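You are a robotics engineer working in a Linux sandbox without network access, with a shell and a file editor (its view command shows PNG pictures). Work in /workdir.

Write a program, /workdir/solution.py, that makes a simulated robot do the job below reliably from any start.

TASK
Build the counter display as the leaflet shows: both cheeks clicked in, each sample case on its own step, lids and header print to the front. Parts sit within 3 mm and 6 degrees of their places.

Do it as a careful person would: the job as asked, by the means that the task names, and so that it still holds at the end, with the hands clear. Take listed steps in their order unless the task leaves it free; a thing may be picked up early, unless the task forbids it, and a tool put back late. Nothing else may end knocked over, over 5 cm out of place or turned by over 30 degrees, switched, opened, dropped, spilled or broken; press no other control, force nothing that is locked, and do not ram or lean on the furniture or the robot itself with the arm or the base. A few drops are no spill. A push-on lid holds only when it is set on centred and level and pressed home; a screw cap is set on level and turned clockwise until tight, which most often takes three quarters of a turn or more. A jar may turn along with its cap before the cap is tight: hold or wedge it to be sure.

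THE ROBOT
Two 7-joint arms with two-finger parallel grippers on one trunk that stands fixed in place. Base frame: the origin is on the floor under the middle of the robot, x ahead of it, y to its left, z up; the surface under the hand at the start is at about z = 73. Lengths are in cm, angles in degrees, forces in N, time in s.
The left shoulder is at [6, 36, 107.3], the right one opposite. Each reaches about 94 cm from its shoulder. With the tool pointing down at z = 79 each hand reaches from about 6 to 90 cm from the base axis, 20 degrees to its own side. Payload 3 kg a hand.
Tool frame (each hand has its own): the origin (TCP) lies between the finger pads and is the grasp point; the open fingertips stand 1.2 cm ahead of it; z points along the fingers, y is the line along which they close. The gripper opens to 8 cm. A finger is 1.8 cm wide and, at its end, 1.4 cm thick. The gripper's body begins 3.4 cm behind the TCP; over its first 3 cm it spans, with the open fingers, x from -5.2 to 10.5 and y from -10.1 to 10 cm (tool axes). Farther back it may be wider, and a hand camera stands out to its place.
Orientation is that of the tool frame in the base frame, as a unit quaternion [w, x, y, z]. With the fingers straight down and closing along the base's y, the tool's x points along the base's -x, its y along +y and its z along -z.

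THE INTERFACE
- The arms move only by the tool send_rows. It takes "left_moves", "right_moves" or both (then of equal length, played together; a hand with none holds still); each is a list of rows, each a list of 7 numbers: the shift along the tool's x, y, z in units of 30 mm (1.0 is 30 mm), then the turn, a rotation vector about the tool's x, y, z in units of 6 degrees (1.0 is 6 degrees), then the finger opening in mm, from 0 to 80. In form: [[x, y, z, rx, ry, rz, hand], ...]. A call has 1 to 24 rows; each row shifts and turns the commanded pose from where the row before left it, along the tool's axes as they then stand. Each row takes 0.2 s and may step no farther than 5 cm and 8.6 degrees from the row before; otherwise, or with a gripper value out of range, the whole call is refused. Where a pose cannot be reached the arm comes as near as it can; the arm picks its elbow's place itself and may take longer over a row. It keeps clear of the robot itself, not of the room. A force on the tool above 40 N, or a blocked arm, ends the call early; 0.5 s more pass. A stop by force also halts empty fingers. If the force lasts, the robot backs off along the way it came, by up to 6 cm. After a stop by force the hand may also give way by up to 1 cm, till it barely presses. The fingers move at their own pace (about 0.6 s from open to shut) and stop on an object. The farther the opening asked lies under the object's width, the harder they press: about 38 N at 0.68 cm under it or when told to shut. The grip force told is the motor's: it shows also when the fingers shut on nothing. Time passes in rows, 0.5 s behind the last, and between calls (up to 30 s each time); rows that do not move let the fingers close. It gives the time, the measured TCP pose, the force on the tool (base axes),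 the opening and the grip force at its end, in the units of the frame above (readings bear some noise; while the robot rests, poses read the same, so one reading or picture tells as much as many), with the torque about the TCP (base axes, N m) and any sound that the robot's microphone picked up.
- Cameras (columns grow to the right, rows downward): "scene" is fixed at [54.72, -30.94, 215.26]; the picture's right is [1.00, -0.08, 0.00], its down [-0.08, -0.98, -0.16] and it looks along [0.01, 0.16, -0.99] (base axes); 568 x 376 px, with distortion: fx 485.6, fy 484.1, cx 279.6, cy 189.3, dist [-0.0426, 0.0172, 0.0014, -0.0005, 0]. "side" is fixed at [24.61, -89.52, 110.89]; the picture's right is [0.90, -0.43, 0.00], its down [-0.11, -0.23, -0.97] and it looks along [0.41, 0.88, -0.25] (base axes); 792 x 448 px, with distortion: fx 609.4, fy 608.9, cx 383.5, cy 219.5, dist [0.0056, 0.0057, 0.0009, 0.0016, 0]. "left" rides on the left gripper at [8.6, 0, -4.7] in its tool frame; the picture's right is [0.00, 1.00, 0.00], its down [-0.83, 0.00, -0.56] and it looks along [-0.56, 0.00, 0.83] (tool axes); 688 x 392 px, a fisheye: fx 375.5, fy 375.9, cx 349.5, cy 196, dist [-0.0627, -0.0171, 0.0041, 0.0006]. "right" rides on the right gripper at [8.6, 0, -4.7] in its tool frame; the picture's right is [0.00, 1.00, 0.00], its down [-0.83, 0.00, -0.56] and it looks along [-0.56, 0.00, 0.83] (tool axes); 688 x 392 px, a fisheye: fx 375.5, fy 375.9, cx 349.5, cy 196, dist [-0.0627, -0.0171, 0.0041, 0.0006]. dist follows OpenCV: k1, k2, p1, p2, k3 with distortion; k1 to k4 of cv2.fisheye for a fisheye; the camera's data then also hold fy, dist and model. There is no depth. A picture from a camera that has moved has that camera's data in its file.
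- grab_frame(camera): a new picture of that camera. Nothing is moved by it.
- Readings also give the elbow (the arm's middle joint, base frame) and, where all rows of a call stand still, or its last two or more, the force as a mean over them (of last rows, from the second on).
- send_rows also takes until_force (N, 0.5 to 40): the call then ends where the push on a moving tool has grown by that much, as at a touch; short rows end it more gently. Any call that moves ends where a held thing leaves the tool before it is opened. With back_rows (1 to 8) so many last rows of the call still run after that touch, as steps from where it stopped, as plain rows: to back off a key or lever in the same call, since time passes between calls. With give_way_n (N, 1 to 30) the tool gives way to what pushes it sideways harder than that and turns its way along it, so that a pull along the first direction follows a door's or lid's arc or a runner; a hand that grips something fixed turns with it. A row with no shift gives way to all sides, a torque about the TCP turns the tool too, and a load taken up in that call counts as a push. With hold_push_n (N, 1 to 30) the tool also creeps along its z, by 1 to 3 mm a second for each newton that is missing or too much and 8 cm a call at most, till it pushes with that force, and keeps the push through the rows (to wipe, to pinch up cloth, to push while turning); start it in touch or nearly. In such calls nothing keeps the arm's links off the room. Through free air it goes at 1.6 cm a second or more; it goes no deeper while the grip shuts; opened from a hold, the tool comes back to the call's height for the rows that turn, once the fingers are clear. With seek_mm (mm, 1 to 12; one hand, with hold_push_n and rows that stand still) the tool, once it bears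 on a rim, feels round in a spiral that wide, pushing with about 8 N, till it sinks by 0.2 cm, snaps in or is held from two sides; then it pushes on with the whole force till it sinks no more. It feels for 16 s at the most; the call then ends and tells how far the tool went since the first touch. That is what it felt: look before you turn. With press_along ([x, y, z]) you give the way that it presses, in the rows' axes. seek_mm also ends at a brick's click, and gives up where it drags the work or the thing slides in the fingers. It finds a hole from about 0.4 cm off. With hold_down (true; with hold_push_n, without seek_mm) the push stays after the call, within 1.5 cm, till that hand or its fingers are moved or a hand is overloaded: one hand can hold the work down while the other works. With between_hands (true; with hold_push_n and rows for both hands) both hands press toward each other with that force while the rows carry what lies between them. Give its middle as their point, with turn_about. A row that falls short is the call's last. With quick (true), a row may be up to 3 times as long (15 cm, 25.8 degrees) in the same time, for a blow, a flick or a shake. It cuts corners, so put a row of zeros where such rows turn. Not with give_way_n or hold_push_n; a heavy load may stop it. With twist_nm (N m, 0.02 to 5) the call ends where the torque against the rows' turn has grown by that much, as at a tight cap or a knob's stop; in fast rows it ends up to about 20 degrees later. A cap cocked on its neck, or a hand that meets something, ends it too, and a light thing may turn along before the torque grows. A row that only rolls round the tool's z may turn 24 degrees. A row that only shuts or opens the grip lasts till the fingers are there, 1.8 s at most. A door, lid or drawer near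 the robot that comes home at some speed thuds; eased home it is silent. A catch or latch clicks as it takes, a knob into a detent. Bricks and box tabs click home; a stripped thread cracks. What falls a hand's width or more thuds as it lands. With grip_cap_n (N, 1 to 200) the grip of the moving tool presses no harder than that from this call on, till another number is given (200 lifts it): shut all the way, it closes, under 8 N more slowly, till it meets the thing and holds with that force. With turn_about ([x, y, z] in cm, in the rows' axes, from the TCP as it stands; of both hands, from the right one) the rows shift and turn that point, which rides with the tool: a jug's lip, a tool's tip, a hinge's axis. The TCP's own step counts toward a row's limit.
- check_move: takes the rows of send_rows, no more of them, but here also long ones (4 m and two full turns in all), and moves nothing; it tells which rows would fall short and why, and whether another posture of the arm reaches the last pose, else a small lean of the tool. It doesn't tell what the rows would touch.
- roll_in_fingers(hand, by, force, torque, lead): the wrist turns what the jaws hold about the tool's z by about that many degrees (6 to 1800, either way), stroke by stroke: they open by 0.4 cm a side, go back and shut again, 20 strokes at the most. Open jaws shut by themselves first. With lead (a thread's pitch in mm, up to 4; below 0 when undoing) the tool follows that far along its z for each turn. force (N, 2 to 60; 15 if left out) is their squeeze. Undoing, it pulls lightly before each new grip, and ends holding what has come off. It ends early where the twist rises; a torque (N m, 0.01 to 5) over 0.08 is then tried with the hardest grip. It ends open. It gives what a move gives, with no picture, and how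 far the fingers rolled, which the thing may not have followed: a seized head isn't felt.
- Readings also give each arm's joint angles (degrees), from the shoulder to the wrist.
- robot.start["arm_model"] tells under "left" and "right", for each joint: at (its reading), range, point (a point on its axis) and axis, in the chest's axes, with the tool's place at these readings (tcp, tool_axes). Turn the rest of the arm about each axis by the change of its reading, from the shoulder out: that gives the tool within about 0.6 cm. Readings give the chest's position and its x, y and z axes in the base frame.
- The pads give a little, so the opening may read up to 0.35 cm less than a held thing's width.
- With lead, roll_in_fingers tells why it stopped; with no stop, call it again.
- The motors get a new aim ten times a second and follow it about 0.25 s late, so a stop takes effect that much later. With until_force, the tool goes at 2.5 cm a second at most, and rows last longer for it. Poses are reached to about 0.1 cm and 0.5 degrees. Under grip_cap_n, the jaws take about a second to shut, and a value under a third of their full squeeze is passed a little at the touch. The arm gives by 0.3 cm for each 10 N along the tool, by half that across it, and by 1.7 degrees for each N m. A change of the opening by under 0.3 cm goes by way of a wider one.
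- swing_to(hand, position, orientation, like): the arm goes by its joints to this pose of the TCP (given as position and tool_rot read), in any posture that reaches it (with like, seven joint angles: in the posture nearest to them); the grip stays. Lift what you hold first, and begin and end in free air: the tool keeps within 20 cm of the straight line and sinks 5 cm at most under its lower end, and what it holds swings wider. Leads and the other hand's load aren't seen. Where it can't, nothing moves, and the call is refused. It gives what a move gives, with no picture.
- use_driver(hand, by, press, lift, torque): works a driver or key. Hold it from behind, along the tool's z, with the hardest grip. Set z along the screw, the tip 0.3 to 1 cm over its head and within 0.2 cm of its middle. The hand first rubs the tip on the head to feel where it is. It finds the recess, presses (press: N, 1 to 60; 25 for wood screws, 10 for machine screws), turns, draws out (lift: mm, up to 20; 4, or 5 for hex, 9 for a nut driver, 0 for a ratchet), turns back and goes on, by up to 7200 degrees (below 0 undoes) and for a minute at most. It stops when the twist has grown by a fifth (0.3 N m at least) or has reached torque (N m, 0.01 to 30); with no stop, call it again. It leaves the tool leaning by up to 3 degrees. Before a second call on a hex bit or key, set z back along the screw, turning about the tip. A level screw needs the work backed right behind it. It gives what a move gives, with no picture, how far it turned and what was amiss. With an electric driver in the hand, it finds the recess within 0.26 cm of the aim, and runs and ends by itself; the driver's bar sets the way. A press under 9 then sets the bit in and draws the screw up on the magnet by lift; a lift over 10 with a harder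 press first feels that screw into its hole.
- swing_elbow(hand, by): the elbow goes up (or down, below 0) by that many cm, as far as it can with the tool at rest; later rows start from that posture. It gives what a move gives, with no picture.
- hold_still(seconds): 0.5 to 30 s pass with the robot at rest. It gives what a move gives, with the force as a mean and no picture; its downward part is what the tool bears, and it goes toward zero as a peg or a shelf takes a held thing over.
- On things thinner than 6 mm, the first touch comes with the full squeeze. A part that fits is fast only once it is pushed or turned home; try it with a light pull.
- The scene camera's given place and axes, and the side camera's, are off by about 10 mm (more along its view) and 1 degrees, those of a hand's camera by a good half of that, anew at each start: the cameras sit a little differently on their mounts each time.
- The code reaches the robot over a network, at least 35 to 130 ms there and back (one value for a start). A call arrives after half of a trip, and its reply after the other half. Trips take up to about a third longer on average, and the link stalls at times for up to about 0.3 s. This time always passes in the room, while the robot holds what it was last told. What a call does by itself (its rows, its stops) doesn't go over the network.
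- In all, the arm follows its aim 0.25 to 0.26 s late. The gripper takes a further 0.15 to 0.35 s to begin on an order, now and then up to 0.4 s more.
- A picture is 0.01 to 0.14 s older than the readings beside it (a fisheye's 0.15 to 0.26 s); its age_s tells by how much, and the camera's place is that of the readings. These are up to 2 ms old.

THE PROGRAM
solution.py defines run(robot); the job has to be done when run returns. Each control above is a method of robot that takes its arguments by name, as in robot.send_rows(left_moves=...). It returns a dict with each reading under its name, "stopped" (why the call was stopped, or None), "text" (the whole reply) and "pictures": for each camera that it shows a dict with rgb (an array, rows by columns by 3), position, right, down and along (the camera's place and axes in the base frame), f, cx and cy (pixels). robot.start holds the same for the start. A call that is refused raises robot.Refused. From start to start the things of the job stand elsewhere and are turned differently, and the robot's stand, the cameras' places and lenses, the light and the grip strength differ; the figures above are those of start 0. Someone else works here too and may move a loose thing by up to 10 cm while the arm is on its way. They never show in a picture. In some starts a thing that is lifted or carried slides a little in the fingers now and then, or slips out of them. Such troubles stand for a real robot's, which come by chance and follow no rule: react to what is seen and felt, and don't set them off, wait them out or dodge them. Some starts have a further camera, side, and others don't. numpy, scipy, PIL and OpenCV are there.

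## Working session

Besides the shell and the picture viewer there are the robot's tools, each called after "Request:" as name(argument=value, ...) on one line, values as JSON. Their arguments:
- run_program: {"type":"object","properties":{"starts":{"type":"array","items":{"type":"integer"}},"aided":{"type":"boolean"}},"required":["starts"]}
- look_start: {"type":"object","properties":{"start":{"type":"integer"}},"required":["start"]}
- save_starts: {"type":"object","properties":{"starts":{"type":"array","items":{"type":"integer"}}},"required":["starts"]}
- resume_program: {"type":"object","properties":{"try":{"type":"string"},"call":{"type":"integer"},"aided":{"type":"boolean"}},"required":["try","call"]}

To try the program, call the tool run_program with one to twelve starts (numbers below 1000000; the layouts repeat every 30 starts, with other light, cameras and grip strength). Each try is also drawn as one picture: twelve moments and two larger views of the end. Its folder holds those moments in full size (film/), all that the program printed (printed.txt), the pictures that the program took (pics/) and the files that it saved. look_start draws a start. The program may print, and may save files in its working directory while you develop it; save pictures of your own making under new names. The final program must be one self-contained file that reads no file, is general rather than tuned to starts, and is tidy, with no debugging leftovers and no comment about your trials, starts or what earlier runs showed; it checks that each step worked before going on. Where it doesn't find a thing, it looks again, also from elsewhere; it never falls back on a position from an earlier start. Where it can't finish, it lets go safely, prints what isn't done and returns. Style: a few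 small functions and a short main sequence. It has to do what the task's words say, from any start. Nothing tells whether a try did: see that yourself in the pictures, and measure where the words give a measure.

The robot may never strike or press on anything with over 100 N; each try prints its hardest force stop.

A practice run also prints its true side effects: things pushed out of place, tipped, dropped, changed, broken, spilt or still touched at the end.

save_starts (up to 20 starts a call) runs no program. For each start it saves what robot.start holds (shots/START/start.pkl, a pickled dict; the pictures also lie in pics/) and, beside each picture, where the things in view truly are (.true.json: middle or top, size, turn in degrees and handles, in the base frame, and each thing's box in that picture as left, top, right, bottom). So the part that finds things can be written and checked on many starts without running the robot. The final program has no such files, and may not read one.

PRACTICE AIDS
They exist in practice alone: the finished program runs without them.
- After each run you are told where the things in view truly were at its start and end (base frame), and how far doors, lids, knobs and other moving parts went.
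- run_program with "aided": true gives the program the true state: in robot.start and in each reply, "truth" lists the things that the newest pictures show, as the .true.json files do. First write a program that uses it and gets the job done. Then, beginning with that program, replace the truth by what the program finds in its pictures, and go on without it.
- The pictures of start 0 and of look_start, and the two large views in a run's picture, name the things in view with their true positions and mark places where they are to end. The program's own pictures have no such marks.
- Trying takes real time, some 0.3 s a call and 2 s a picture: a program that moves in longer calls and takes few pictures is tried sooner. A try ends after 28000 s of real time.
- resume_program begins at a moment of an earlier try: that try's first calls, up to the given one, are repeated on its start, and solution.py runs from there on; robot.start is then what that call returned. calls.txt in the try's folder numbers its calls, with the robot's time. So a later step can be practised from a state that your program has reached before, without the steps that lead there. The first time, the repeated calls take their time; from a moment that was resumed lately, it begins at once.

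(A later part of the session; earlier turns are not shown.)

```bash
cd /workdir && cat src/b_vision.py src/c_find.py
```

```text
# ---------------------------------------------------------------- pictures

MOUNT = pose((8.6, 0, -4.7), (0, -34.2, 0)) @ pose(rot=(0, 0, 90))     # how a hand camera is meant to sit


class Camera:
    """How a hand camera really sits in the tool frame."""

    def __init__(self):
        self.local = MOUNT


class View:
    """A picture of a hand camera."""

    def __init__(self, picture, camera, hand, width):
        self.lens, self.camera, self.tool = picture, camera, hand
        self.rgb = picture["rgb"].astype(np.float32)
        self.pads = Part("pads", pad_shape(round(width, 2)), self.tool)
        self.fingers = np.array([box(-x, x, s * (width / 2 - 0.15), s * (width / 2 + y), z0, z1) for s in (1, -1)
                                 for x, y, z0, z1 in ((1.2, 1.7, -1.3, 1.5), (1.4, 2.9, -5, -0.5))])

    @property
    def pose(self):
        return self.tool @ self.camera.local

    def pixels(self, points):
        """Pixel places of points given in the camera's frame."""
        lens, k = self.lens, self.lens["dist"]
        r = np.hypot(points[..., 0], points[..., 1]) + 1e-9
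        a = np.minimum(np.arctan2(r, points[..., 2]), 1.5)
        a2 = a * a
        scale = a * (1 + a2 * (k[0] + a2 * (k[1] + a2 * (k[2] + a2 * k[3])))) / r
        return np.stack([lens["f"] * points[..., 0] * scale + lens["cx"],
                         lens["fy"] * points[..., 1] * scale + lens["cy"]], -1)

    def project(self, points):
        return self.pixels(apply(inv(self.pose), points))

    def shows(self, uv):
        height, width = self.rgb.shape[:2]
        u, v = uv[..., 0], uv[..., 1]
        return ((u > 5) & (u < width - 6) & (v > 5) & (v < height - 6)
                & (np.hypot(u - self.lens["cx"], v - self.lens["cy"]) < 0.92 * self.lens["f"]))

    def sees(self, points, parts):
        """Which of these points are in the picture and not behind the fingers or the parts."""
        seen = self.shows(self.project(points))
        for T, solids in [(self.tool, self.fingers)] + [(p.pose, p.shape.solids) for p in parts if p.camera is not self.camera]:
            back = inv(T)
            seen[seen] = ~hidden(apply(back, self.pose[:3, 3]), apply(back, points[seen]), solids)
        return seen

    def edges(self, part, parts):
        """The visible edge points of a part, and points a little way along the edges, in its own frame."""
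        shape, T = part.shape, part.pose
        seen = (self.shows(self.project(apply(T, shape.points))) if part is self.pads else
                self.sees(apply(T, shape.points), parts) & shape.showing(apply(inv(T), self.pose[:3, 3])))
        return np.array([shape.points[seen], shape.points[seen] + 0.02 * shape.ways[seen]])


def pieces(parts, part):
    """A part and what it bears."""
    return [part] + [other for other in parts if other.base is part]


def outlines(views, parts, chosen):
    """For each view and chosen part that it shows: own edge points, their pixels, normals in the picture."""
    for view, part in itertools.product(views, chosen):
        points = view.edges(part, parts)
        uv, farther = view.project(apply(part.pose, points))
        length = norm(farther - uv, axis=1)
        keep = length > 0.04
        if keep.any():
            yield view, part, points[0, keep], uv[keep], (farther - uv)[keep, ::-1] * (-1, 1) / length[keep, None]


def sample(image, uv):
    grid = uv.reshape(len(uv), -1, 2).astype(np.float32)
    values = cv2.remap(image, grid[..., 0], grid[..., 1], cv2.INTER_CUBIC, borderMode=cv2.BORDER_REPLICATE)
    return values.reshape(uv.shape[:-1] + image.shape[2:])


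def edge_profiles(view, uv, normals, reach):
    """Edge strength across each outline point, and the offsets at which it is taken."""
    across = np.arange(-reach - 1.5, reach + 1.6, 0.5)
    along = normals[:, ::-1] * (1, -1)
    grid = (uv[:, None, None] + across[:, None, None] * normals[:, None, None]
            + np.arange(-3, 4)[:, None] * along[:, None, None])
    colour = sample(view.rgb, grid).mean(2)
    return norm(colour[:, 4:] - colour[:, :-4], axis=2) / 12 ** 0.5, across[2:-2]


def nearest_edges(view, uv, normals, reach):
    """For each outline point the offset of the likeliest edge, and a weight (0 for none)."""
    strength, offsets = edge_profiles(view, uv, normals, reach)
    a, b, c, offsets = strength[:, :-2], strength[:, 1:-1], strength[:, 2:], offsets[1:-1]
    score = np.where((b >= a) & (b > c) & (b > 1.5), np.minimum(b, 12) ** 0.5 * np.exp(-(offsets / reach) ** 2), 0)
    best = np.arange(len(uv)), score.argmax(1)
    a, b, c = a[best], b[best], c[best]
    found = score[best] > 0
    return (found * (offsets[best[1]] + 0.25 * (a - c) / np.minimum(a - 2 * b + c, -1e-6)),
            found * np.minimum(b / 6, 1))


def match_edges(views, parts, free, reach):
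    """Pairs outline points with edges in the views: those of free parts, and the finger pads for a free camera."""
    matches, chosen = [], [part for part in parts if part in free or part.base in free]
    for view in views:
        for _, part, points, uv, normals in outlines([view], parts, chosen + [view.pads] * (view.camera in free)):
            offsets, weights = nearest_edges(view, uv, normals, reach)
            matches.append((view, part, points, uv + offsets[:, None] * normals, normals, weights))
    return matches


def fit(views, parts, free, reaches=(6, 4, 2.5, 2)):
    """Moves the free parts and cameras, each with six sigmas of its own, onto the pictures' edges."""
    columns = {thing: slice(6 * i, 6 * i + 6) for i, thing in enumerate(free)}
    first = {thing: thing.local for thing in free}
    prior = np.concatenate([np.array(sigmas, float) for sigmas in free.values()]) ** -2.0
    change = np.zeros(len(prior))

    def slopes(points, gradient):
        return np.c_[gradient, np.radians(np.cross(points, gradient))]

    for reach in reaches:
        matches = match_edges(views, parts, free, reach)
        for _ in range(4):
            normal, pull = np.diag(prior), prior * change
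            for view, part, points, targets, normals, weights in matches:
                M = inv(view.pose) @ part.pose
                seen = apply(M, points)
                across = ((view.pixels(seen + np.eye(4, 3)[:, None] * 1e-3) - targets) * normals).sum(2)
                miss, gradient = across[3], (across[:3] - across[3]).T / 1e-3
                J = np.zeros((len(points), len(prior)))
                if view.camera in free:
                    J[:, columns[view.camera]] = -slopes(seen, gradient)
                if part in free:
                    J[:, columns[part]] = slopes(points, gradient @ M[:3, :3])
                if part.base in free:
                    J[:, columns[part.base]] = slopes(apply(part.local, points), gradient @ (M @ inv(part.local))[:3, :3])
                weighted = J.T * weights / (1 + (4 * miss / reach) ** 2) / 4
                normal += weighted @ J
                pull += weighted @ miss
            change -= np.linalg.solve(normal, pull)
            for thing, column in columns.items():
                thing.local = first[thing] @ pose(change[column][:3], change[column][3:])


def support(views, parts, part):
    """The share of the visible outline of a part, and of what it bears, that lies on edges in the pictures."""
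    hits = [np.zeros(10)]
    for view, _, _, uv, normals in outlines(views, parts, pieces(parts, part)):
        offsets, weights = nearest_edges(view, uv, normals, 2)
        hits.append((abs(offsets) < 1.3) * np.minimum(2 * weights, 1))
    return float(np.concatenate(hits).mean())


@functools.lru_cache(16)
def edge_maps(view, slack):
    """For eight directions, how clear an edge lies within slack pixels of each pixel."""
    smooth = cv2.GaussianBlur(np.sqrt(view.rgb + 5), (0, 0), 1)
    gx, gy = (cv2.Sobel(smooth, cv2.CV_32F, *d) / 8 for d in ((1, 0), (0, 1)))
    maps = []
    for angle in np.arange(8) * np.pi / 8:
        c, s = math.cos(angle), math.sin(angle)
        edge = (norm(gx * c + gy * s, axis=2) - 1.5 * norm(gx * s - gy * c, axis=2)).clip(0, 0.3) / 0.3
        edge = cv2.GaussianBlur(cv2.dilate(edge, np.ones((slack, slack))), (0, 0), 0.3 * slack + 0.5)
        maps.append(edge - 0.7 * cv2.blur(edge, (8 * slack + 9,) * 2))
    return np.array(maps)


def search(views, parts, part, spans, steps, slack):
    """Puts a part at that pose on a grid around its present one whose outline is best seen."""
    axes = [np.arange(-(span // step), span // step + 1) * step if span else [0] for span, step in zip(spans, steps)]
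    shifts = np.array(list(itertools.product(*axes[:3])), float)
    turns = [pose(part.shape.middle, rot) @ pose(-part.shape.middle) for rot in itertools.product(*axes[3:])]
    scores = np.zeros((len(turns), len(shifts)))
    for view in views:
        maps, M = edge_maps(view, slack), inv(view.pose) @ part.pose
        edges = np.hstack([apply(inv(part.pose) @ piece.pose, view.edges(piece, parts)) for piece in pieces(parts, part)])
        edges = edges[:, ::edges.shape[1] // 150 + 1]
        for score, T in zip(scores, turns):
            points, farther = apply(M @ T, edges)
            along = view.pixels(farther) - view.pixels(points)
            direction = np.rint(np.arctan2(along[:, 0], -along[:, 1]) * 8 / np.pi).astype(int) % 8
            uv = view.pixels((points + (shifts @ M[:3, :3].T)[:, None]).astype(np.float32))
            shown = view.shows(uv)
            u, v = np.moveaxis(np.rint(uv * shown[..., None]).astype(int), -1, 0)
            score += (maps[direction, v, u] * shown).sum(1)
    best_turn, best_shift = np.unravel_index(scores.argmax(), scores.shape)
    part.local = part.local @ pose(shifts[best_shift]) @ turns[best_turn]


def sharpness(views, parts, part):
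    """How strong the edges right under a part's outline are, from 0 to 1."""
    strengths = [edge_profiles(view, uv, normals, 0.5)[0].max(1)
                 for view, _, _, uv, normals in outlines(views, parts, pieces(parts, part))]
    return np.sqrt(np.concatenate([np.zeros(10), *strengths]).clip(0, 25) / 25).mean()


def track(views, parts, part, sigmas, spans, steps, slack=1):
    """Fits a part where it is believed to be, unless a search finds a better pose.  Returns the support."""
    believed = part.local
    fit(views, parts, {part: sigmas}, (4, 3, 2))
    near, to_beat = part.local, sharpness(views, parts, part) + 0.015
    part.local = believed
    search(views, parts, part, spans, steps, slack)
    fit(views, parts, {part: sigmas}, (3, 2, 2))
    if sharpness(views, parts, part) < to_beat:
        part.local = near
    return support(views, parts, part)


# ---------------------------------------------------------------- telling parts by colour and print

HUES = {"red": (355, 14), "yellow": (48, 14), "green": (135, 32), "blue": (220, 20)}
CELL = 0.2


def likeness(rgb, colour, width):
    """How much each pixel of a plan view looks like a face of that colour and width."""
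    if colour == "white":
        grey = rgb.mean(2) + 5
        ridge = grey / cv2.morphologyEx(grey, cv2.MORPH_OPEN, np.ones((int(width / CELL) + 4,) * 2)) - 1
        return cv2.GaussianBlur(ridge / 0.3, (0, 0), 0.7).clip(0, 1)
    matt = cv2.morphologyEx(rgb.clip(0, 255), cv2.MORPH_OPEN, np.ones((5, 5)))
    hue, saturation, value = cv2.split(cv2.cvtColor(matt, cv2.COLOR_RGB2HSV))
    if colour == "black":
        return ((70 - value) / 30).clip(0, 1) * ((30 - saturation * value) / 12).clip(0, 1)
    middle, spread = HUES[colour]
    return ((2 - abs((hue - middle + 180) % 360 - 180) / spread / 0.75).clip(0, 1)
            * ((saturation * value / (value + 10) - 0.3) / 0.2).clip(0, 1))


def find_tops(views, frame, side, colour, size, known):
    """Poses on one side of a frame at which the views agree on the top of a box of that colour, best first."""
    x, y = np.meshgrid(np.arange(-26, 14, CELL), side * 28 + np.arange(-24, 24, CELL), indexing="ij")
    points = apply(frame, np.stack([x, y, np.full_like(x, size[2])], -1))
    coarse = points[::4, ::4]
    carved, count = np.ones(x.shape, np.float32), np.zeros(x.shape)
    for view in views:
        seen = view.sees(coarse.reshape(-1, 3), known).reshape(coarse.shape[:2])
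        seen = cv2.resize(seen.astype(np.float32), x.shape[::-1]) > 0.9
        carved[seen] = np.minimum(carved, likeness(sample(view.rgb, view.project(points)), colour, size[0]))[seen]
        count += seen
    carved *= count >= 2
    marks = np.arange(-45, 46) * CELL
    yaws, scores = np.arange(-90, 90, 3), []
    for yaw in np.radians(yaws):
        beyond = np.maximum(abs(marks[:, None] * np.cos(yaw) + marks * np.sin(yaw)) - size[0] / 2,
                            abs(marks * np.cos(yaw) - marks[:, None] * np.sin(yaw)) - size[1] / 2)
        inner, ring = (0.5 - beyond / CELL).clip(0, 1), (beyond > 0.3) & (beyond < 0.9)
        scores.append(cv2.filter2D(carved, -1, inner / inner.sum() - ring / ring.sum()))
    best, yaw = np.max(scores, 0), yaws[np.argmax(scores, 0)]
    while best.max() > 0.3:
        at = np.unravel_index(best.argmax(), best.shape)
        T = pose((x[at], y[at], 0), (0, 0, yaw[at]))
        yield frame @ T
        near = abs(apply(inv(T), np.stack([x, y, 0 * x], -1)))
        best[(near[..., 0] < size[0] + 1.5) & (near[..., 1] < size[1])] = 0


def face_picture(view, part, parts, heights):
    """The face of a part that is turned to the camera, spread flat: colours, what is seen, and where."""
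    toward = np.sign(apply(inv(part.pose), view.pose[:3, 3])[0])
    across, z = np.meshgrid(np.arange(-5.2, 5.2, 0.05), np.arange(*heights, 0.05))
    points = apply(part.pose, np.stack([0 * z + toward * abs(part.shape.points[:, 0]).max(), toward * across, z], -1))
    seen = cv2.erode(view.sees(points.reshape(-1, 3), parts).reshape(z.shape).astype(np.uint8), np.ones((13, 13))) > 0
    return sample(view.rgb, view.project(points)), seen, across, z


def print_contrast(view, part, parts):
    """How much busier a face is where a lid or header has its lettering; None if too little is seen."""
    rgb, seen, across, z = face_picture(view, part, parts, (1.6, 6.3) if part.kind == "case" else (4, 14))
    grey = cv2.GaussianBlur(np.sqrt(rgb.clip(0).max(2) + 10), (0, 0), 1.2)
    detail = abs(grey - cv2.GaussianBlur(grey, (1, 0), 0, sigmaY=3))
    if part.kind == "case":
        lettered = [abs(across - column) < 0.45 for column in (-2.75, -0.6, 2.9)]
        blank = [abs(across - column) < 0.25 for column in (-4.2, 0.65, 4.2)]
    else:
        lettered, blank = [z > 9], [z < 6.5]
    levels = [[math.log(np.percentile(detail[zone & seen], 70) + 0.003) for zone in zones if (zone & seen).sum() > 250]
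              for zones in (lettered, blank)]
    return math.exp(np.mean(levels[0]) - np.mean(levels[1])) if all(levels) else None
```

```bash
cd /workdir && cat src/e_survey.py src/h_main.py
```

```text
# ---------------------------------------------------------------- surveying the kit

MOUNT_PLAY = (0.6, 0.6, 0.6, 0.7, 0.7, 0.7)        # sigmas of shifts and turns, as fit takes them
FOOT_PLAY = (0.3, 0.3, 0.001, 0.001, 0.001, 1)
STANDING = (0.4, 0.4, 0.02, 0.01, 1, 2)
IN_FINGERS = (0.03, 0.25, 0.25, 2, 0.2, 0.2)
SEATED = (0.05, 0.05, 0.2, 1, 0.5, 0.5)
ON_BOARD = (0.4, 0.4, 0.02, 0.01, 0.01, 2)
ANYHOW = (0.4, 0.4, 0.4, 4, 4, 4)
ON_STEP = (0.3, 0.3, 0.01, 0.01, 0.01, 1)
# Looks of the left hand, mirrored for the right one: point on the board, distance, yaw, lean.
FOOT_LOOKS = (((-3, 0, 4), 30, 30, 10), ((-3, 0, 4), 27, 0, -15), ((0, 0, 4), 30, -50, 28),
              ((-2, 0, 4), 27, -90, 0), ((-4, 6, 4), 28, -90, -20))
SIDE_LOOKS = (((-4, 28, 4), 30, -10, -10), ((-12, 28, 4), 27, -90, -20), ((4, 28, 4), 27, -90, -20))
INNER_LOOKS = (((-4, 16, 4), 30, 0, -10), ((-2, 14, 4), 30, -90, 10))
LETTERED = 1.5                                     # least print contrast of a lettered face


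def tour(bench, arm, looks, aside):
    return [bench.look(arm, bench.board, (x, arm.side * y, z), distance + abs(aside) / 5, arm.side * (yaw + aside), lean)
            for (x, y, z), distance, yaw, lean in looks]


def keep_looking(survey, *arguments):
    """Runs a survey, and again from other places while it does not find its things."""
    for aside in (0, 20):
        try:
            return survey(*arguments, aside)
        except Trouble as trouble:
            print(trouble)
    return survey(*arguments, -20)


def calibrate(bench, arm, views):
    """Finds how a hand's camera really sits, so that all its views agree on where the foot is."""
    foot, corners, sightings = bench.foot, np.array([(-10, 7, 2), (-10, -7, 2), (9, 7, 10), (9, -7, 10)]), []
    for view in views:
        ghost = Part("foot", FOOT, foot.pose)
        search([view], bench.parts[1:], ghost, (2.4, 2.4, 2.4, 0, 0, 0), (0.3, 0.3, 0.6, 1, 1, 1), 3)
        fit([view], [ghost] + bench.parts[1:], {ghost: (0.7, 0.7, 0.7, 1.5, 1.5, 2)}, (7, 5, 3, 2))
        sightings.append((view.tool @ MOUNT, apply(inv(view.pose) @ ghost.pose, corners), support([view], [ghost], ghost) ** 2))

    def misses(x):
        mount, placed = pose(x[:3], x[3:6]), apply(foot.pose @ pose((*x[6:8], 0), (0, 0, x[8])), corners)
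        return np.concatenate([weight * (apply(T @ mount, seen) - placed).ravel() / 0.15 for T, seen, weight in sightings]
                              + [x / (*MOUNT_PLAY, 2, 2, 3)])

    x = least_squares(misses, np.zeros(9), loss="soft_l1").x
    arm.camera.local, foot.local = MOUNT @ pose(x[:3], x[3:6]), foot.pose @ pose((*x[6:8], 0), (0, 0, x[8]))
    fit(views, bench.parts, {arm.camera: MOUNT_PLAY, foot: FOOT_PLAY}, (5, 3, 2, 2))
    if support(views, bench.parts, foot) < 0.7:
        raise Trouble("the foot was not found")


def survey_foot(bench, cheeks, aside):
    """Finds the foot and the cheeks beside it, and calibrates both cameras."""
    foot, views = bench.foot, []
    foot.local, bench.parts = pose((62, 0, BOARD)), [foot]
    for side, arm in bench.arms.items():
        arm.go(tool((48 + aside / 4, side * 22, 114), 0, -8))
    overview = [arm.picture() for arm in bench.arms.values()]
    search(overview, [], foot, (20, 20, 0, 0, 0, 24), (1, 1, 1, 1, 1, 4), 5)
    for cheek, side in zip(cheeks, bench.arms):
        cheek.put(foot.pose @ pose((0, side * 16, 0), (0, 0, 90)))
        search(overview, [foot], cheek, (5, 8, 0, 0, 0, 8), (0.5, 1, 1, 1, 1, 4), 5)
    bench.parts, bench.board = [foot] + cheeks, foot.pose
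    for arm, first in zip(bench.arms.values(), overview):
        bench.park(bench.arms[-arm.side])
        own = tour(bench, arm, FOOT_LOOKS, aside / 2)
        calibrate(bench, arm, own + [first])
        views += own
    bench.park(bench.arms[-1])
    for cheek in cheeks:
        search(views, [foot], cheek, (1.2, 6, 0, 0, 0, 3), (0.15, 0.3, 1, 1, 1, 1), 3)
        fit(views, bench.parts, {cheek: STANDING}, (2.5, 2, 2))
    free = {foot: FOOT_PLAY, **{cheek: STANDING for cheek in cheeks}, **{arm.camera: MOUNT_PLAY for arm in bench.arms.values()}}
    fit(views + overview, bench.parts, free, (2.5, 2, 2))
    check_found(views, bench.parts, cheeks)
    bench.board = foot.pose
    return overview


def check_found(views, parts, sought, least=0.5):
    for part in sought:
        if support(views, parts, part) < least:
            raise Trouble(f"the {part.name} was not found")


def survey_plates(bench, lips, header, overview, aside):
    """Finds the lips and the header on the left of the board."""
    views, frame = tour(bench, bench.arms[1], SIDE_LOOKS, aside) + overview[:1], bench.board
    known = [part for part in bench.parts if part not in lips + [header]]
    header.put(frame @ pose((0, 28, 0)))
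    search(views + overview[1:], known, header, (18, 10, 0, 0, 0, 12), (0.6, 0.6, 1, 1, 1, 6), 5)
    search(views, known, header, (0.8, 0.8, 0, 0, 2, 4), (0.1, 0.2, 1, 1, 1, 1), 3)
    bench.parts = known + [header]
    fit(views, bench.parts, {header: STANDING}, (2.5, 2, 2))
    check_found(views, bench.parts, [header])
    seen = [Part(lips[0].name, LIP, T) for T in tops_of(views, frame, 1, lips[0], bench.parts)]
    if len(seen) < len(lips):
        raise Trouble("not all lips were found")
    for lip in seen:
        fit(views, bench.parts + seen, {lip: ON_BOARD}, (2.5, 2))
    best = sorted(seen, key=lambda lip: -support(views, bench.parts + seen, lip))[:len(lips)]
    for lip, found in zip(lips, sorted(best, key=lambda lip: -lip.pose[0, 3])):
        lip.put(found.pose)
    bench.parts += lips
    check_found(views, bench.parts, lips)


def rails(board, plates):
    """The board's back rim, and the pairs of rails between which the plates stand on it."""
    found = [Part("rim", boxes((14.2, 15, -44, 44, 0, 2.4)), board)]
    for plate in plates:
        half, height = {"cheek": (6, 1.2), "lip": (4.25, 1.2), "header": (4.25, 2.2)}[plate.kind]
        slot = plate.shape.size[0] / 2 + 0.1
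        pair = [(s * slot, s * (slot + 0.65), -half, half, 0, height) for s in (1, -1)]
        found.append(Part("holder", boxes(*pair), upright(plate.pose)))
    return found


def survey_cases(bench, cases, aside):
    views = tour(bench, bench.arms[-1], SIDE_LOOKS, aside)
    locate(bench, views, cases, -1)
    check_found(views, bench.parts, cases, 0.6)


def tops_of(views, frame, side, part, known, flat=False, lift=0.0):
    """Free poses at which a lip or case seems to stand or to lie flat, that high over the board; best first."""
    thick, long, high = part.shape.size
    size, lie = ((high, long, thick), pose((high / 2, 0, thick / 2), (0, -90, 0))) if flat else ((thick, long, high), np.eye(4))
    tops = [T @ lie for T in itertools.islice(find_tops(views, up(frame, lift), side, part.name.split()[0], size, known), 8)]
    return [T for T in tops if clearance(part.shape, T, [other for other in known if other.kind != part.kind]) > -0.1 - flat
            and all(norm(T[:3, 3] - other.pose[:3, 3]) > 1.5 + abs(lift) for other in known)
            and apply(inv(frame) @ T, part.shape.middle)[0] > -21]


def guesses(views, frame, side, part, known, fallen):
    """Rough poses of a part on one side of the board: standing on it, or else in other ways."""
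    if part.kind in ("cheek", "header"):
        part.put(upright(part.pose))
        search(views, known, part, (10, 8, 1.2 * fallen, 0, 36 * fallen, 18), (0.6, 0.8, 1.2, 1, 6, 6), 5)
        return [part.pose]
    if not fallen:
        return tops_of(views, frame, side, part, known)[:4]
    return [part.pose] + [T for flat, lift in itertools.product((True, False), (0, 1.2))
                          for T in tops_of(views, frame, side, part, known, flat, lift)[:2]]


def refined(views, parts, part, T, tilted):
    """How well a part fits the views near a pose, and where; it may not lie inside another part or the board."""
    part.put(T)
    if tilted:
        search(views, parts, part, (2.8, 2, 1.2, 0, 36, 10), (0.4, 1, 0.4, 1, 6, 5), 5)
        search(views, parts, part, (0.4, 0.8, 0.4, 9, 4, 4), (0.2, 0.4, 0.2, 3, 2, 2), 3)
    else:
        search(views, parts, part, (2, 1.5, 0, 0, 0, 14), (0.2, 0.3, 1, 1, 1, 2), 3)
    fit(views, parts, {part: ANYHOW if tilted else ON_BOARD}, (3, 2, 2))
    sunk = min(clearance(part.shape, part.pose, [other for other in parts if other is not part]),
               apply(part.pose, part.shape.points)[:, 2].min() - BOARD + 1.2 * (apply(part.pose, part.shape.middle)[2] < BOARD + 1))
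    return support(views, parts, part) * (sunk > -0.35), part.pose


def locate(bench, views, sought, side):
    """Finds parts on one side of the board; one that does not stand on it is sought lying or leaning."""
    bench.parts = [part for part in bench.parts if part not in sought]
    for fallen, part in itertools.product((False, True), reversed(sought)):
        others = [other for other in bench.parts if other is not part]
        bench.parts = others + [part]
        found = [refined(views, bench.parts, part, upright(part.pose), False)]
        if not fallen or found[0][0] < 0.75:
            found += [refined(views, bench.parts, part, T, fallen) for T in guesses(views, bench.board, side, part, others, fallen)]
        part.put(max(found, key=lambda option: option[0])[1])


def side_of(bench, part):
    return 1 if apply(inv(bench.board), part.pose[:3, 3])[1] > 0 else -1


def relocate(bench, part, aside):
    """Seeks a part on its side of the board, and with it the neighbours that are no longer where they were."""
    side = side_of(bench, part)
    views = tour(bench, bench.arms[side], SIDE_LOOKS + INNER_LOOKS, aside)
    loose = [other for other in bench.parts if other.place is not None and other.base is None and side_of(bench, other) == side]
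    locate(bench, views, [other for other in loose if other is part or support(views, bench.parts, other) < 0.5], side)
    check_found(views, bench.parts, [part], 0.6)


def read_face(bench, part, aside):
    """Turns the pose of a case or the header so that its lettered face is its front."""
    if abs(heading(part.pose)) > 90:
        part.put(part.pose @ turn(180))
    height, lean = part.shape.size[2], 4.5 * (part.kind == "header")
    view = bench.look(bench.arms[side_of(bench, part)], part.pose, (-1.2, 0, 0.65 * height), 10 + height, aside, -abs(aside) / 2)
    if track([view], bench.parts, part, STANDING, (1, 1, 0, 0, lean, 6), (0.1, 0.1, 1, 1, 1.5, 1.5)) < 0.4:
        raise Trouble(f"the {part.name} is no longer where it was")
    contrast = print_contrast(view, part, bench.parts)
    if not contrast:
        raise Trouble(f"the face of the {part.name} cannot be seen")
    part.put(part.pose @ turn(180 * (contrast < LETTERED)))


def track_foot(bench, views):
    if track(views, bench.things(), bench.foot, FOOT_PLAY, (1.5, 1.5, 0, 0, 0, 4), (0.15, 0.15, 1, 1, 1, 1), 3) < 0.55:
        raise Trouble("the foot is no longer where it was")


def find_foot(bench, aside):
    """Looks for the foot with the free hands, far around if it is not where it was."""
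    views = [bench.look(arm, bench.foot.pose, (0, 0, 4), 34, side * 35 + aside, 10, shy=bool(bench.arms[-side].load))
             for side, arm in bench.arms.items() if not arm.load]
    try:
        track_foot(bench, views)
    except Trouble:
        search(views, bench.things(), bench.foot, (12, 12, 0, 0, 0, 24), (0.8, 0.8, 1, 1, 1, 4), 5)
        track_foot(bench, views)


# ---------------------------------------------------------------- the job

COLOURS = ("black", "red", "yellow", "green", "blue")          # the leaflet's order, from the front
PATIENCE = 4                                                   # how often the same trouble is put up with


def take(bench, part):
    """Gets a part into a hand; a lip that has fallen among the others is left for last."""
    if part.base is None and part.kind == "lip" and lies(part):
        other = next((lip for lip in bench.parts if lip.kind == "lip" and lip.base is None and not lies(lip)), part)
        part.local, other.local, part.origin = other.local, part.local, other.origin
    if part.base is None and lies(part):
        fetch(bench, part)
        return
    if part.base is None and part.kind == "case" and abs(part.pose[2, 0]) > 0.3:
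        stand_up(bench, part)
    if part.base is None and part.kind in ("case", "header"):
        keep_looking(read_face, bench, part)
    pick(bench, part, bench.foot.pose @ part.place, HANDLING[part.kind].rim)


def put_in(bench, part):
    """Takes a part from wherever it is to its place; tells whether it then sits right."""
    if not sits_right(bench, part):
        if not isinstance(part.base, Arm):
            take(bench, part)
        if part.base.width > part.shape.size[0] + 1.7:
            hand_over(bench, part.base)
        arm = part.base
        insert(bench, arm)
        let_go(arm, bench.foot)
        inspect(bench, arm, part)
    return sits_right(bench, part)


def put_back(bench, arm):
    """Sets the load down where it was taken from."""
    goal = arm.load.origin @ inv(arm.load.local)
    bench.travel(arm, up(goal, 11))
    arm.feel(up(goal, -1), 5)
    let_go(arm)


def back_off(arm):
    """Opens an empty hand that may still be around something, and lifts it clear."""
    if not arm.load and arm.opening < 8:
        arm.fingers(max(arm.opening, 3.3))
        with contextlib.suppress(OutOfReach):
            arm.go(up(arm.aim, 5), 2)


def look_again(bench, part):
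    """Finds the foot and a part anew after a failed step: in the fingers, in its place or on the board."""
    over_place = part.base is not None or norm((part.pose - bench.foot.pose @ part.place)[:2, 3]) < 3
    if part.base is None and part.origin is not None:
        part.put(part.origin)
    for arm in bench.arms.values():
        back_off(arm)
    keep_looking(find_foot, bench)
    if isinstance(part.base, Arm):
        return
    side = side_of(bench, part)
    if over_place:
        with contextlib.suppress(Trouble):
            return inspect(bench, bench.arms[side], part)
        part.put(part.origin)
    keep_looking(relocate, bench, part)


def persist(step, bench, part):
    """Repeats a step on a part until it has worked; a grip with which it fails twice is given up."""
    lost, holders, troubles = False, [None], collections.Counter()
    for _ in range(12):
        try:
            if lost:
                if isinstance(part.base, Arm) and holders[-2:] == [part.base] * 2:
                    put_back(bench, part.base)
                    holders.append(None)
                look_again(bench, part)
            if step(bench, part):
                return
            lost = False
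        except Trouble as trouble:
            print(trouble)
            lost, holders = True, holders + [part.base]
            troubles[str(trouble)] += 1
            if troubles[str(trouble)] > PATIENCE:
                break
    raise Trouble(f"the {part.name} could not be put in")


def clear_hands(bench):
    """Sets down what a hand still holds, where it was taken from, and parks both hands."""
    for arm in bench.arms.values():
        with contextlib.suppress(Trouble):
            if arm.load:
                put_back(bench, arm)
        with contextlib.suppress(Trouble):
            back_off(arm)
            bench.park(arm)


def kit():
    """The parts with their places on the foot, in the leaflet's order."""
    cheeks = [Part(f"{name} cheek", cheek_shape(side), place=pose((0, side * 7, 0.6), (0, 0, 90)))
              for name, side in (("left", 1), ("right", -1))]
    lips = [Part("white lip", LIP, place=pose((4 * step - 10, 0, 1.8 + 2 * step))) for step in range(5)]
    cases = [Part(f"{colour} case", CASE, place=pose((4 * step - 8, 0, 1.8 + 2 * step))) for step, colour in enumerate(COLOURS)]
    return cheeks, lips, cases, Part("header", HEADER, place=pose((10, 0, 9.8)))


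def run(robot):
    bench = Bench(robot)
    cheeks, lips, cases, header = kit()
    parts = cheeks + lips + cases + [header]
    try:
        overview = keep_looking(survey_foot, bench, cheeks)
        keep_looking(survey_plates, bench, lips, header, overview)
        keep_looking(survey_cases, bench, cases)
        bench.rails = rails(bench.board, cheeks + lips + [header])
        for part in parts:
            if part is lips[0]:
                for plate in [header] + [lip for lip in lips if abs(lip.pose[0, 3] - header.pose[0, 3]) < 11]:
                    persist(make_room, bench, plate)
            persist(put_in, bench, part)
    except (Trouble, robot.Refused) as trouble:
        print(f"Stopped: {trouble}.  Not in place:", ", ".join(part.name for part in parts if not sits_right(bench, part)))
    clear_hands(bench)
```

```bash
cd /workdir && cat src/f_job.py
```

```text
# ---------------------------------------------------------------- moving a part

# gap: of the fingers around it; tips: heights of the fingertips on it, the deepest grip first; floor: how low
# over its place the fingertips may come; rim: how deep its place lies; rub: the force that takes it down;
# shown: the share of its outline that must be seen in its place.
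Handling = collections.namedtuple("Handling", "gap tips floor rim rub shown")
HANDLING = {"cheek": Handling(3.0, (6.8, 7.8), 0, 1.2, 6, 0.5),
            "lip": Handling(2.2, (1.6,), 0, 4.5, 10, 0.62),
            "case": Handling(3.3, (4.5, 5.4, 6.35), 6.3, 5.8, 4, 0.4),
            "header": Handling(3.0, (11.4, 12.1, 12.8), 0, 6.3, 10, 0.62)}


def tip_height(grip):
    return grip[2, 3] - 1.2 * abs(grip[2, 2]) - 0.9 * abs(grip[2, 0])


def stance(part):
    """The pose that a hand goes by; a part that leans but little is drawn upright by the fingers."""
    return upright(part.pose) if abs(part.pose[2, 0]) < 0.1 else part.pose


def grips(bench, part):
    """Hands and their poses on the top edge of a part, the deepest and plainest first."""
    own, heights = side_of(bench, part), HANDLING[part.kind].tips
    if part.kind == "cheek":
        options = [(own, tool((0, 0.3, 0), -90, 15), tips) for tips in heights]
    else:
        options = itertools.product((own, -own), (1, -1), (0, 1.25, -1.25, 2.5, -2.5, 3.5, 5.4), range(0, 95, 5), heights)
        options = [(side, tool((0, side * facing * offset, 0), -90 * side * facing, lean), tips)
                   for side, facing, offset, lean, tips
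                   in sorted(options, key=lambda o: 6 * (o[0] != own) - 15 * o[1] + abs(o[2]) + o[3] / 6 + 4 * o[4])]
    return [(bench.arms[side], up(T, tips - tip_height(T))) for side, T, tips in options]


def leeway(bench, part, opening, T):
    """How near the open hand comes to the board and the other parts on its way down to a pose."""
    shape, others = hand_shape(opening), [other for other in bench.parts if other is not part]
    return min(apply(T, shape.points)[:, 2].min() - BOARD, *(clearance(shape, up(T, rise), others) for rise in (0, 2, 5)))


def choose_grip(bench, part, goal, rim, can_take):
    """A hand and grip with which a part can be taken and then let down at the goal."""
    way, options = HANDLING[part.kind], grips(bench, part)
    alone = [Part(part.name, part.shape)]
    for least, height in ((0.2, 3.5), (0.2, 2), (0, 1.5)):
        for arm, grip in options:
            top, end = up(goal @ grip, rim + height), up(goal @ grip, max(0, way.floor - tip_height(grip)))
            if (arm.reaches(top) and arm.reaches(end) and can_take(arm, grip, top[2, 3], least)
                    and clearance(hand_shape(way.gap), grip, alone) > 0.3 and leeway(bench, part, way.gap, end) > least):
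                return arm, grip
    raise Trouble(f"no hand can take the {part.name} to its place")


def take_hold(arm, part, grip):
    """Shuts the fingers on a part, which they square up with the hand."""
    arm.fingers(0)
    if not 0.5 * part.shape.size[0] < arm.width < part.shape.size[0] + 0.5:
        raise Trouble(f"the fingers missed the {part.name}")
    _, y, z, roll, _, _ = six(grip @ inv(arm.pose) @ part.pose)
    arm.load = part
    part.put(arm.pose @ inv(grip) @ pose((0, y, z), (roll, 0, 0)), arm)


def pick(bench, part, goal, rim):
    """Grips a part for a move to the goal; one that stands on the board is looked at once more from just above."""
    way = HANDLING[part.kind]

    def can_take(arm, grip, level, least):
        T = stance(part) @ grip
        return arm.reaches(T) and arm.reaches(up(T, level - T[2, 3])) and leeway(bench, part, way.gap, T) > least

    arm, grip = choose_grip(bench, part, goal, rim, can_take)
    above = way.tips[-1] + 3.5 - tip_height(grip)
    arm.opening = way.gap + next((more for more in (1, 0.5) if leeway(bench, part, way.gap + more, stance(part) @ grip) > 0.6), 0)
    bench.travel(arm, stance(part) @ up(grip, above))
    lean = 5 * (part.kind == "header")
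    if part.base is None and track([arm.picture()], bench.parts, part, (0.2, 0.02, 0.01, 0.01, 0.2 + lean / 5, 1),
                                   (0.6, 0, 0, 0, lean, 2), (0.05, 1, 1, 1, 0.5, 1)) < 0.42:
        raise Trouble(f"the {part.name} is no longer where it was")
    part.origin = stance(part)
    arm.go(part.origin @ up(grip, above - 0.5))
    if arm.feel(part.origin @ grip, 4, 0.5):
        raise Trouble(f"the fingers met something at the {part.name}")
    take_hold(arm, part, grip)


def let_go(arm, base=None):
    part, arm.load = arm.load, None
    part.put(part.pose, base)
    arm.fingers(min(8, max(HANDLING[part.kind].gap, arm.width + 0.7)))
    arm.go(up(arm.aim, 5.5), 2)


def side_view(bench, arm, part):
    """The free hand's picture of a part, slantwise from the front; both hands also find the foot anew."""
    cheek = part.kind == "cheek"
    frame = pose(apply(part.pose, (0, 4 * cheek, 3)), (0, 0, heading(bench.foot.pose)))
    view = bench.look(bench.arms[-arm.side], frame, (0, 0, 0), 28, arm.side * (40 + 20 * cheek), 28, shy=True)
    track_foot(bench, [view, arm.picture()])
    return view


def gauge(bench, arm):
    """Measures how the load lies in the fingers."""
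    view = side_view(bench, arm, arm.load)
    if track([view], bench.things(), arm.load, IN_FINGERS, (0, 1.5, 3.6, 9, 0, 0), (1, 0.1, 0.1, 1.5, 1, 1)) < 0.5:
        raise Trouble(f"the {arm.load.name} cannot be made out in the fingers")


def beside(bench, part, gap):
    """A part's place; for a cheek that much farther from the steps."""
    return bench.foot.pose @ pose((0, gap * np.sign(part.place[1, 3]), 0)) @ part.place


def leave_row(bench, arm):
    """Takes a case sideways out of the row, so that it is not raised high between those that stand loose there."""
    x, y, z = apply(inv(bench.board), arm.load.pose[:3, 3])
    if abs(y) > 17 and z < 3:
        goal = pose(bench.board[:3, :3] @ (max(0, -4 - x), 15.5 * np.sign(y) - y, 3.5 - z)) @ arm.aim
        path = [up(T, goal[2, 3] - T[2, 3]) for T in steps(arm.aim, goal, 2)]
        for T in list(itertools.takewhile(lambda T: arm.reaches(T) and bench.room(arm, T) > 1, path))[-1:]:
            arm.go(T)


def hover(bench, arm):
    """Carries the load over its place."""
    part = arm.load
    poses = [up(beside(bench, part, 1.3), HANDLING[part.kind].rim + height) @ inv(part.local) for height in (3.5, 2.5, 1.5)]
    arm.go(up(arm.aim, 2), 0.7)
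    if part.kind == "case":
        leave_row(bench, arm)
    bench.travel(arm, next((T for T in poses if arm.reaches(T)), poses[-1]))


def enter(arm, home):
    """Dips the load's near corner into the opening, feels for the end wall and levels it there."""
    part, way = arm.load, HANDLING[arm.load.kind]
    near, half = np.sign(apply(inv(part.local), MOUNT[:3, 3])[1]), part.shape.size[1] / 2
    tilt = math.degrees(0.6 / half)
    push, play = (0.45, 0.12) if part.kind == "cheek" else (0.15, -0.05)    # past the wall, and back from it

    def hand(outward, height, tilt):
        corner = pose((0, near * (half + outward), way.rim + height), (-near * tilt, 0, 0))
        return home @ corner @ pose((0, -near * half, 0)) @ inv(part.local)

    arm.settle(hand(-0.45, 0.7, tilt))
    if arm.feel(hand(-0.45, -0.6, tilt), 3):
        return False
    arm.feel(hand(push, -0.6, tilt), 3, 0.08)
    outward = near * apply(inv(home) @ part.pose, (0, near * half, 0))[1] - half
    arm.feel(hand(max(outward - play, -0.05), -0.6, 0), 5, angle=1)
    return apply(inv(home) @ part.pose, (0, -near * half, 0))[2] < way.rim - 0.3


def slot_in(bench, arm):
    """Lets a plate down into its slots, and presses a cheek until it snaps; tells whether that worked."""
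    part, snaps = arm.load, arm.snaps
    home = beside(bench, part, 0.1)
    if not enter(arm, home):
        return False
    arm.lower(part.pose[2, 3] - home[2, 3] + 0.6, HANDLING[part.kind].rub)
    if part.kind != "cheek":
        return part.pose[2, 3] - home[2, 3] < 0.35
    for force in (18, 26):
        if arm.snaps == snaps and part.pose[2, 3] - home[2, 3] < 0.6:
            arm.lower(1.4, force, 0.15)
    part.clicked = arm.snaps > snaps
    return part.clicked


def set_down(bench, arm):
    """Lowers a case behind its lip, clear of the next step; tells whether it got there."""
    part, way = arm.load, HANDLING["case"]
    home, lowest = bench.foot.pose @ part.place, way.floor - tip_height(inv(part.local))

    def steer(x, height):
        for _ in range(8):
            arm.go(home @ pose((x, 0, height)) @ inv(part.local), 2)
            if norm(apply(inv(home), part.pose[:3, 3])[:2] - (x, 0)) < 0.08:
                break

    steer(-0.2, min(part.pose[2, 3] - home[2, 3], way.rim + 1))
    if arm.feel(home @ pose((-0.2, 0, max(lowest, 0.4))) @ inv(part.local), way.rub):
        return False
    if lowest > 0.4:            # the fingers may go no deeper: the case slides down, and they take it by its top
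        grip = up(inv(part.local), lowest)
        arm.load = None
        part.put(up(part.pose, home[2, 3] - part.pose[2, 3]))
        arm.fingers(way.gap)
        take_hold(arm, part, grip)
        arm.go(up(arm.aim, 0.3))
    steer(0, 0.15)
    return True


def insert(bench, arm):
    """Takes the load to its place; a case is only gauged if it does not go in at once."""
    part = arm.load
    if part.kind == "case":
        if (abs(six(inv(bench.foot.pose @ part.place) @ part.pose)) < (1, 1, 1, 9, 9, 9)).all():
            arm.go(up(arm.aim, 0.35))
        else:
            hover(bench, arm)
            track_foot(bench, [arm.picture()])
        if set_down(bench, arm):
            return
    for _ in range(3):
        hover(bench, arm)
        gauge(bench, arm)
        if (set_down if part.kind == "case" else slot_in)(bench, arm):
            return
    raise Trouble(f"the {part.name} does not go in")


def inspect(bench, arm, part):
    """Measures how a part that has been let go sits in its place, and which way a case faces."""
    part.put(bench.foot.pose @ part.place, bench.foot)
    if part.kind == "case":
        views = [arm.picture(), bench.look(arm, part.pose, (-1.2, 0, 5.2), 20, 0, 10)]
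        track_foot(bench, views)
        seen = track(views, bench.things(), part, ON_STEP, (0.6, 0.5, 0, 0, 0, 4), (0.1, 0.1, 1, 1, 1, 1))
        if (print_contrast(views[1], part, bench.parts) or LETTERED) < LETTERED:
            part.local = part.local @ turn(180)
    else:
        seen = track([side_view(bench, arm, part)], bench.things(), part, SEATED, (0, 0, 2, 4, 0, 0), (1, 1, 0.1, 1, 1, 1))
    if seen < HANDLING[part.kind].shown:
        part.put(part.pose)
        raise Trouble(f"the {part.name} is not to be seen in its place")
    if part.kind != "case" and sits_right(bench, part):
        part.local = part.place


def sits_right(bench, part):
    if part.base is not bench.foot:
        return False
    x, y, z, roll, _, yaw = six(inv(part.place) @ part.local)
    if part.kind == "case":
        return math.hypot(x, y) < 0.14 and abs(yaw) < 4
    return part.clicked if part.kind == "cheek" else -0.6 < z < 0.3 and abs(roll) < 3


def make_room(bench, plate):
    """Slides the header inward along its holder, or a lip outward, so that a hand gets at the lip's middle."""
    y = apply(inv(bench.board), plate.pose[:3, 3])[1]
    goal = pose(bench.board[:3, 1] * ({"header": 20, "lip": 30.6}[plate.kind] - y)) @ upright(plate.pose)
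    if not isinstance(plate.base, Arm):
        pick(bench, plate, goal, 0)
    arm = plate.base
    arm.go(up(arm.aim, 0.15))
    arm.go(up(goal, 0.15) @ inv(plate.local), 1)
    arm.lower(0.6, 3)
    let_go(arm)
    plate.origin = plate.pose
    if plate.kind == "header":
        read_face(bench, plate, 0)
    return True
```

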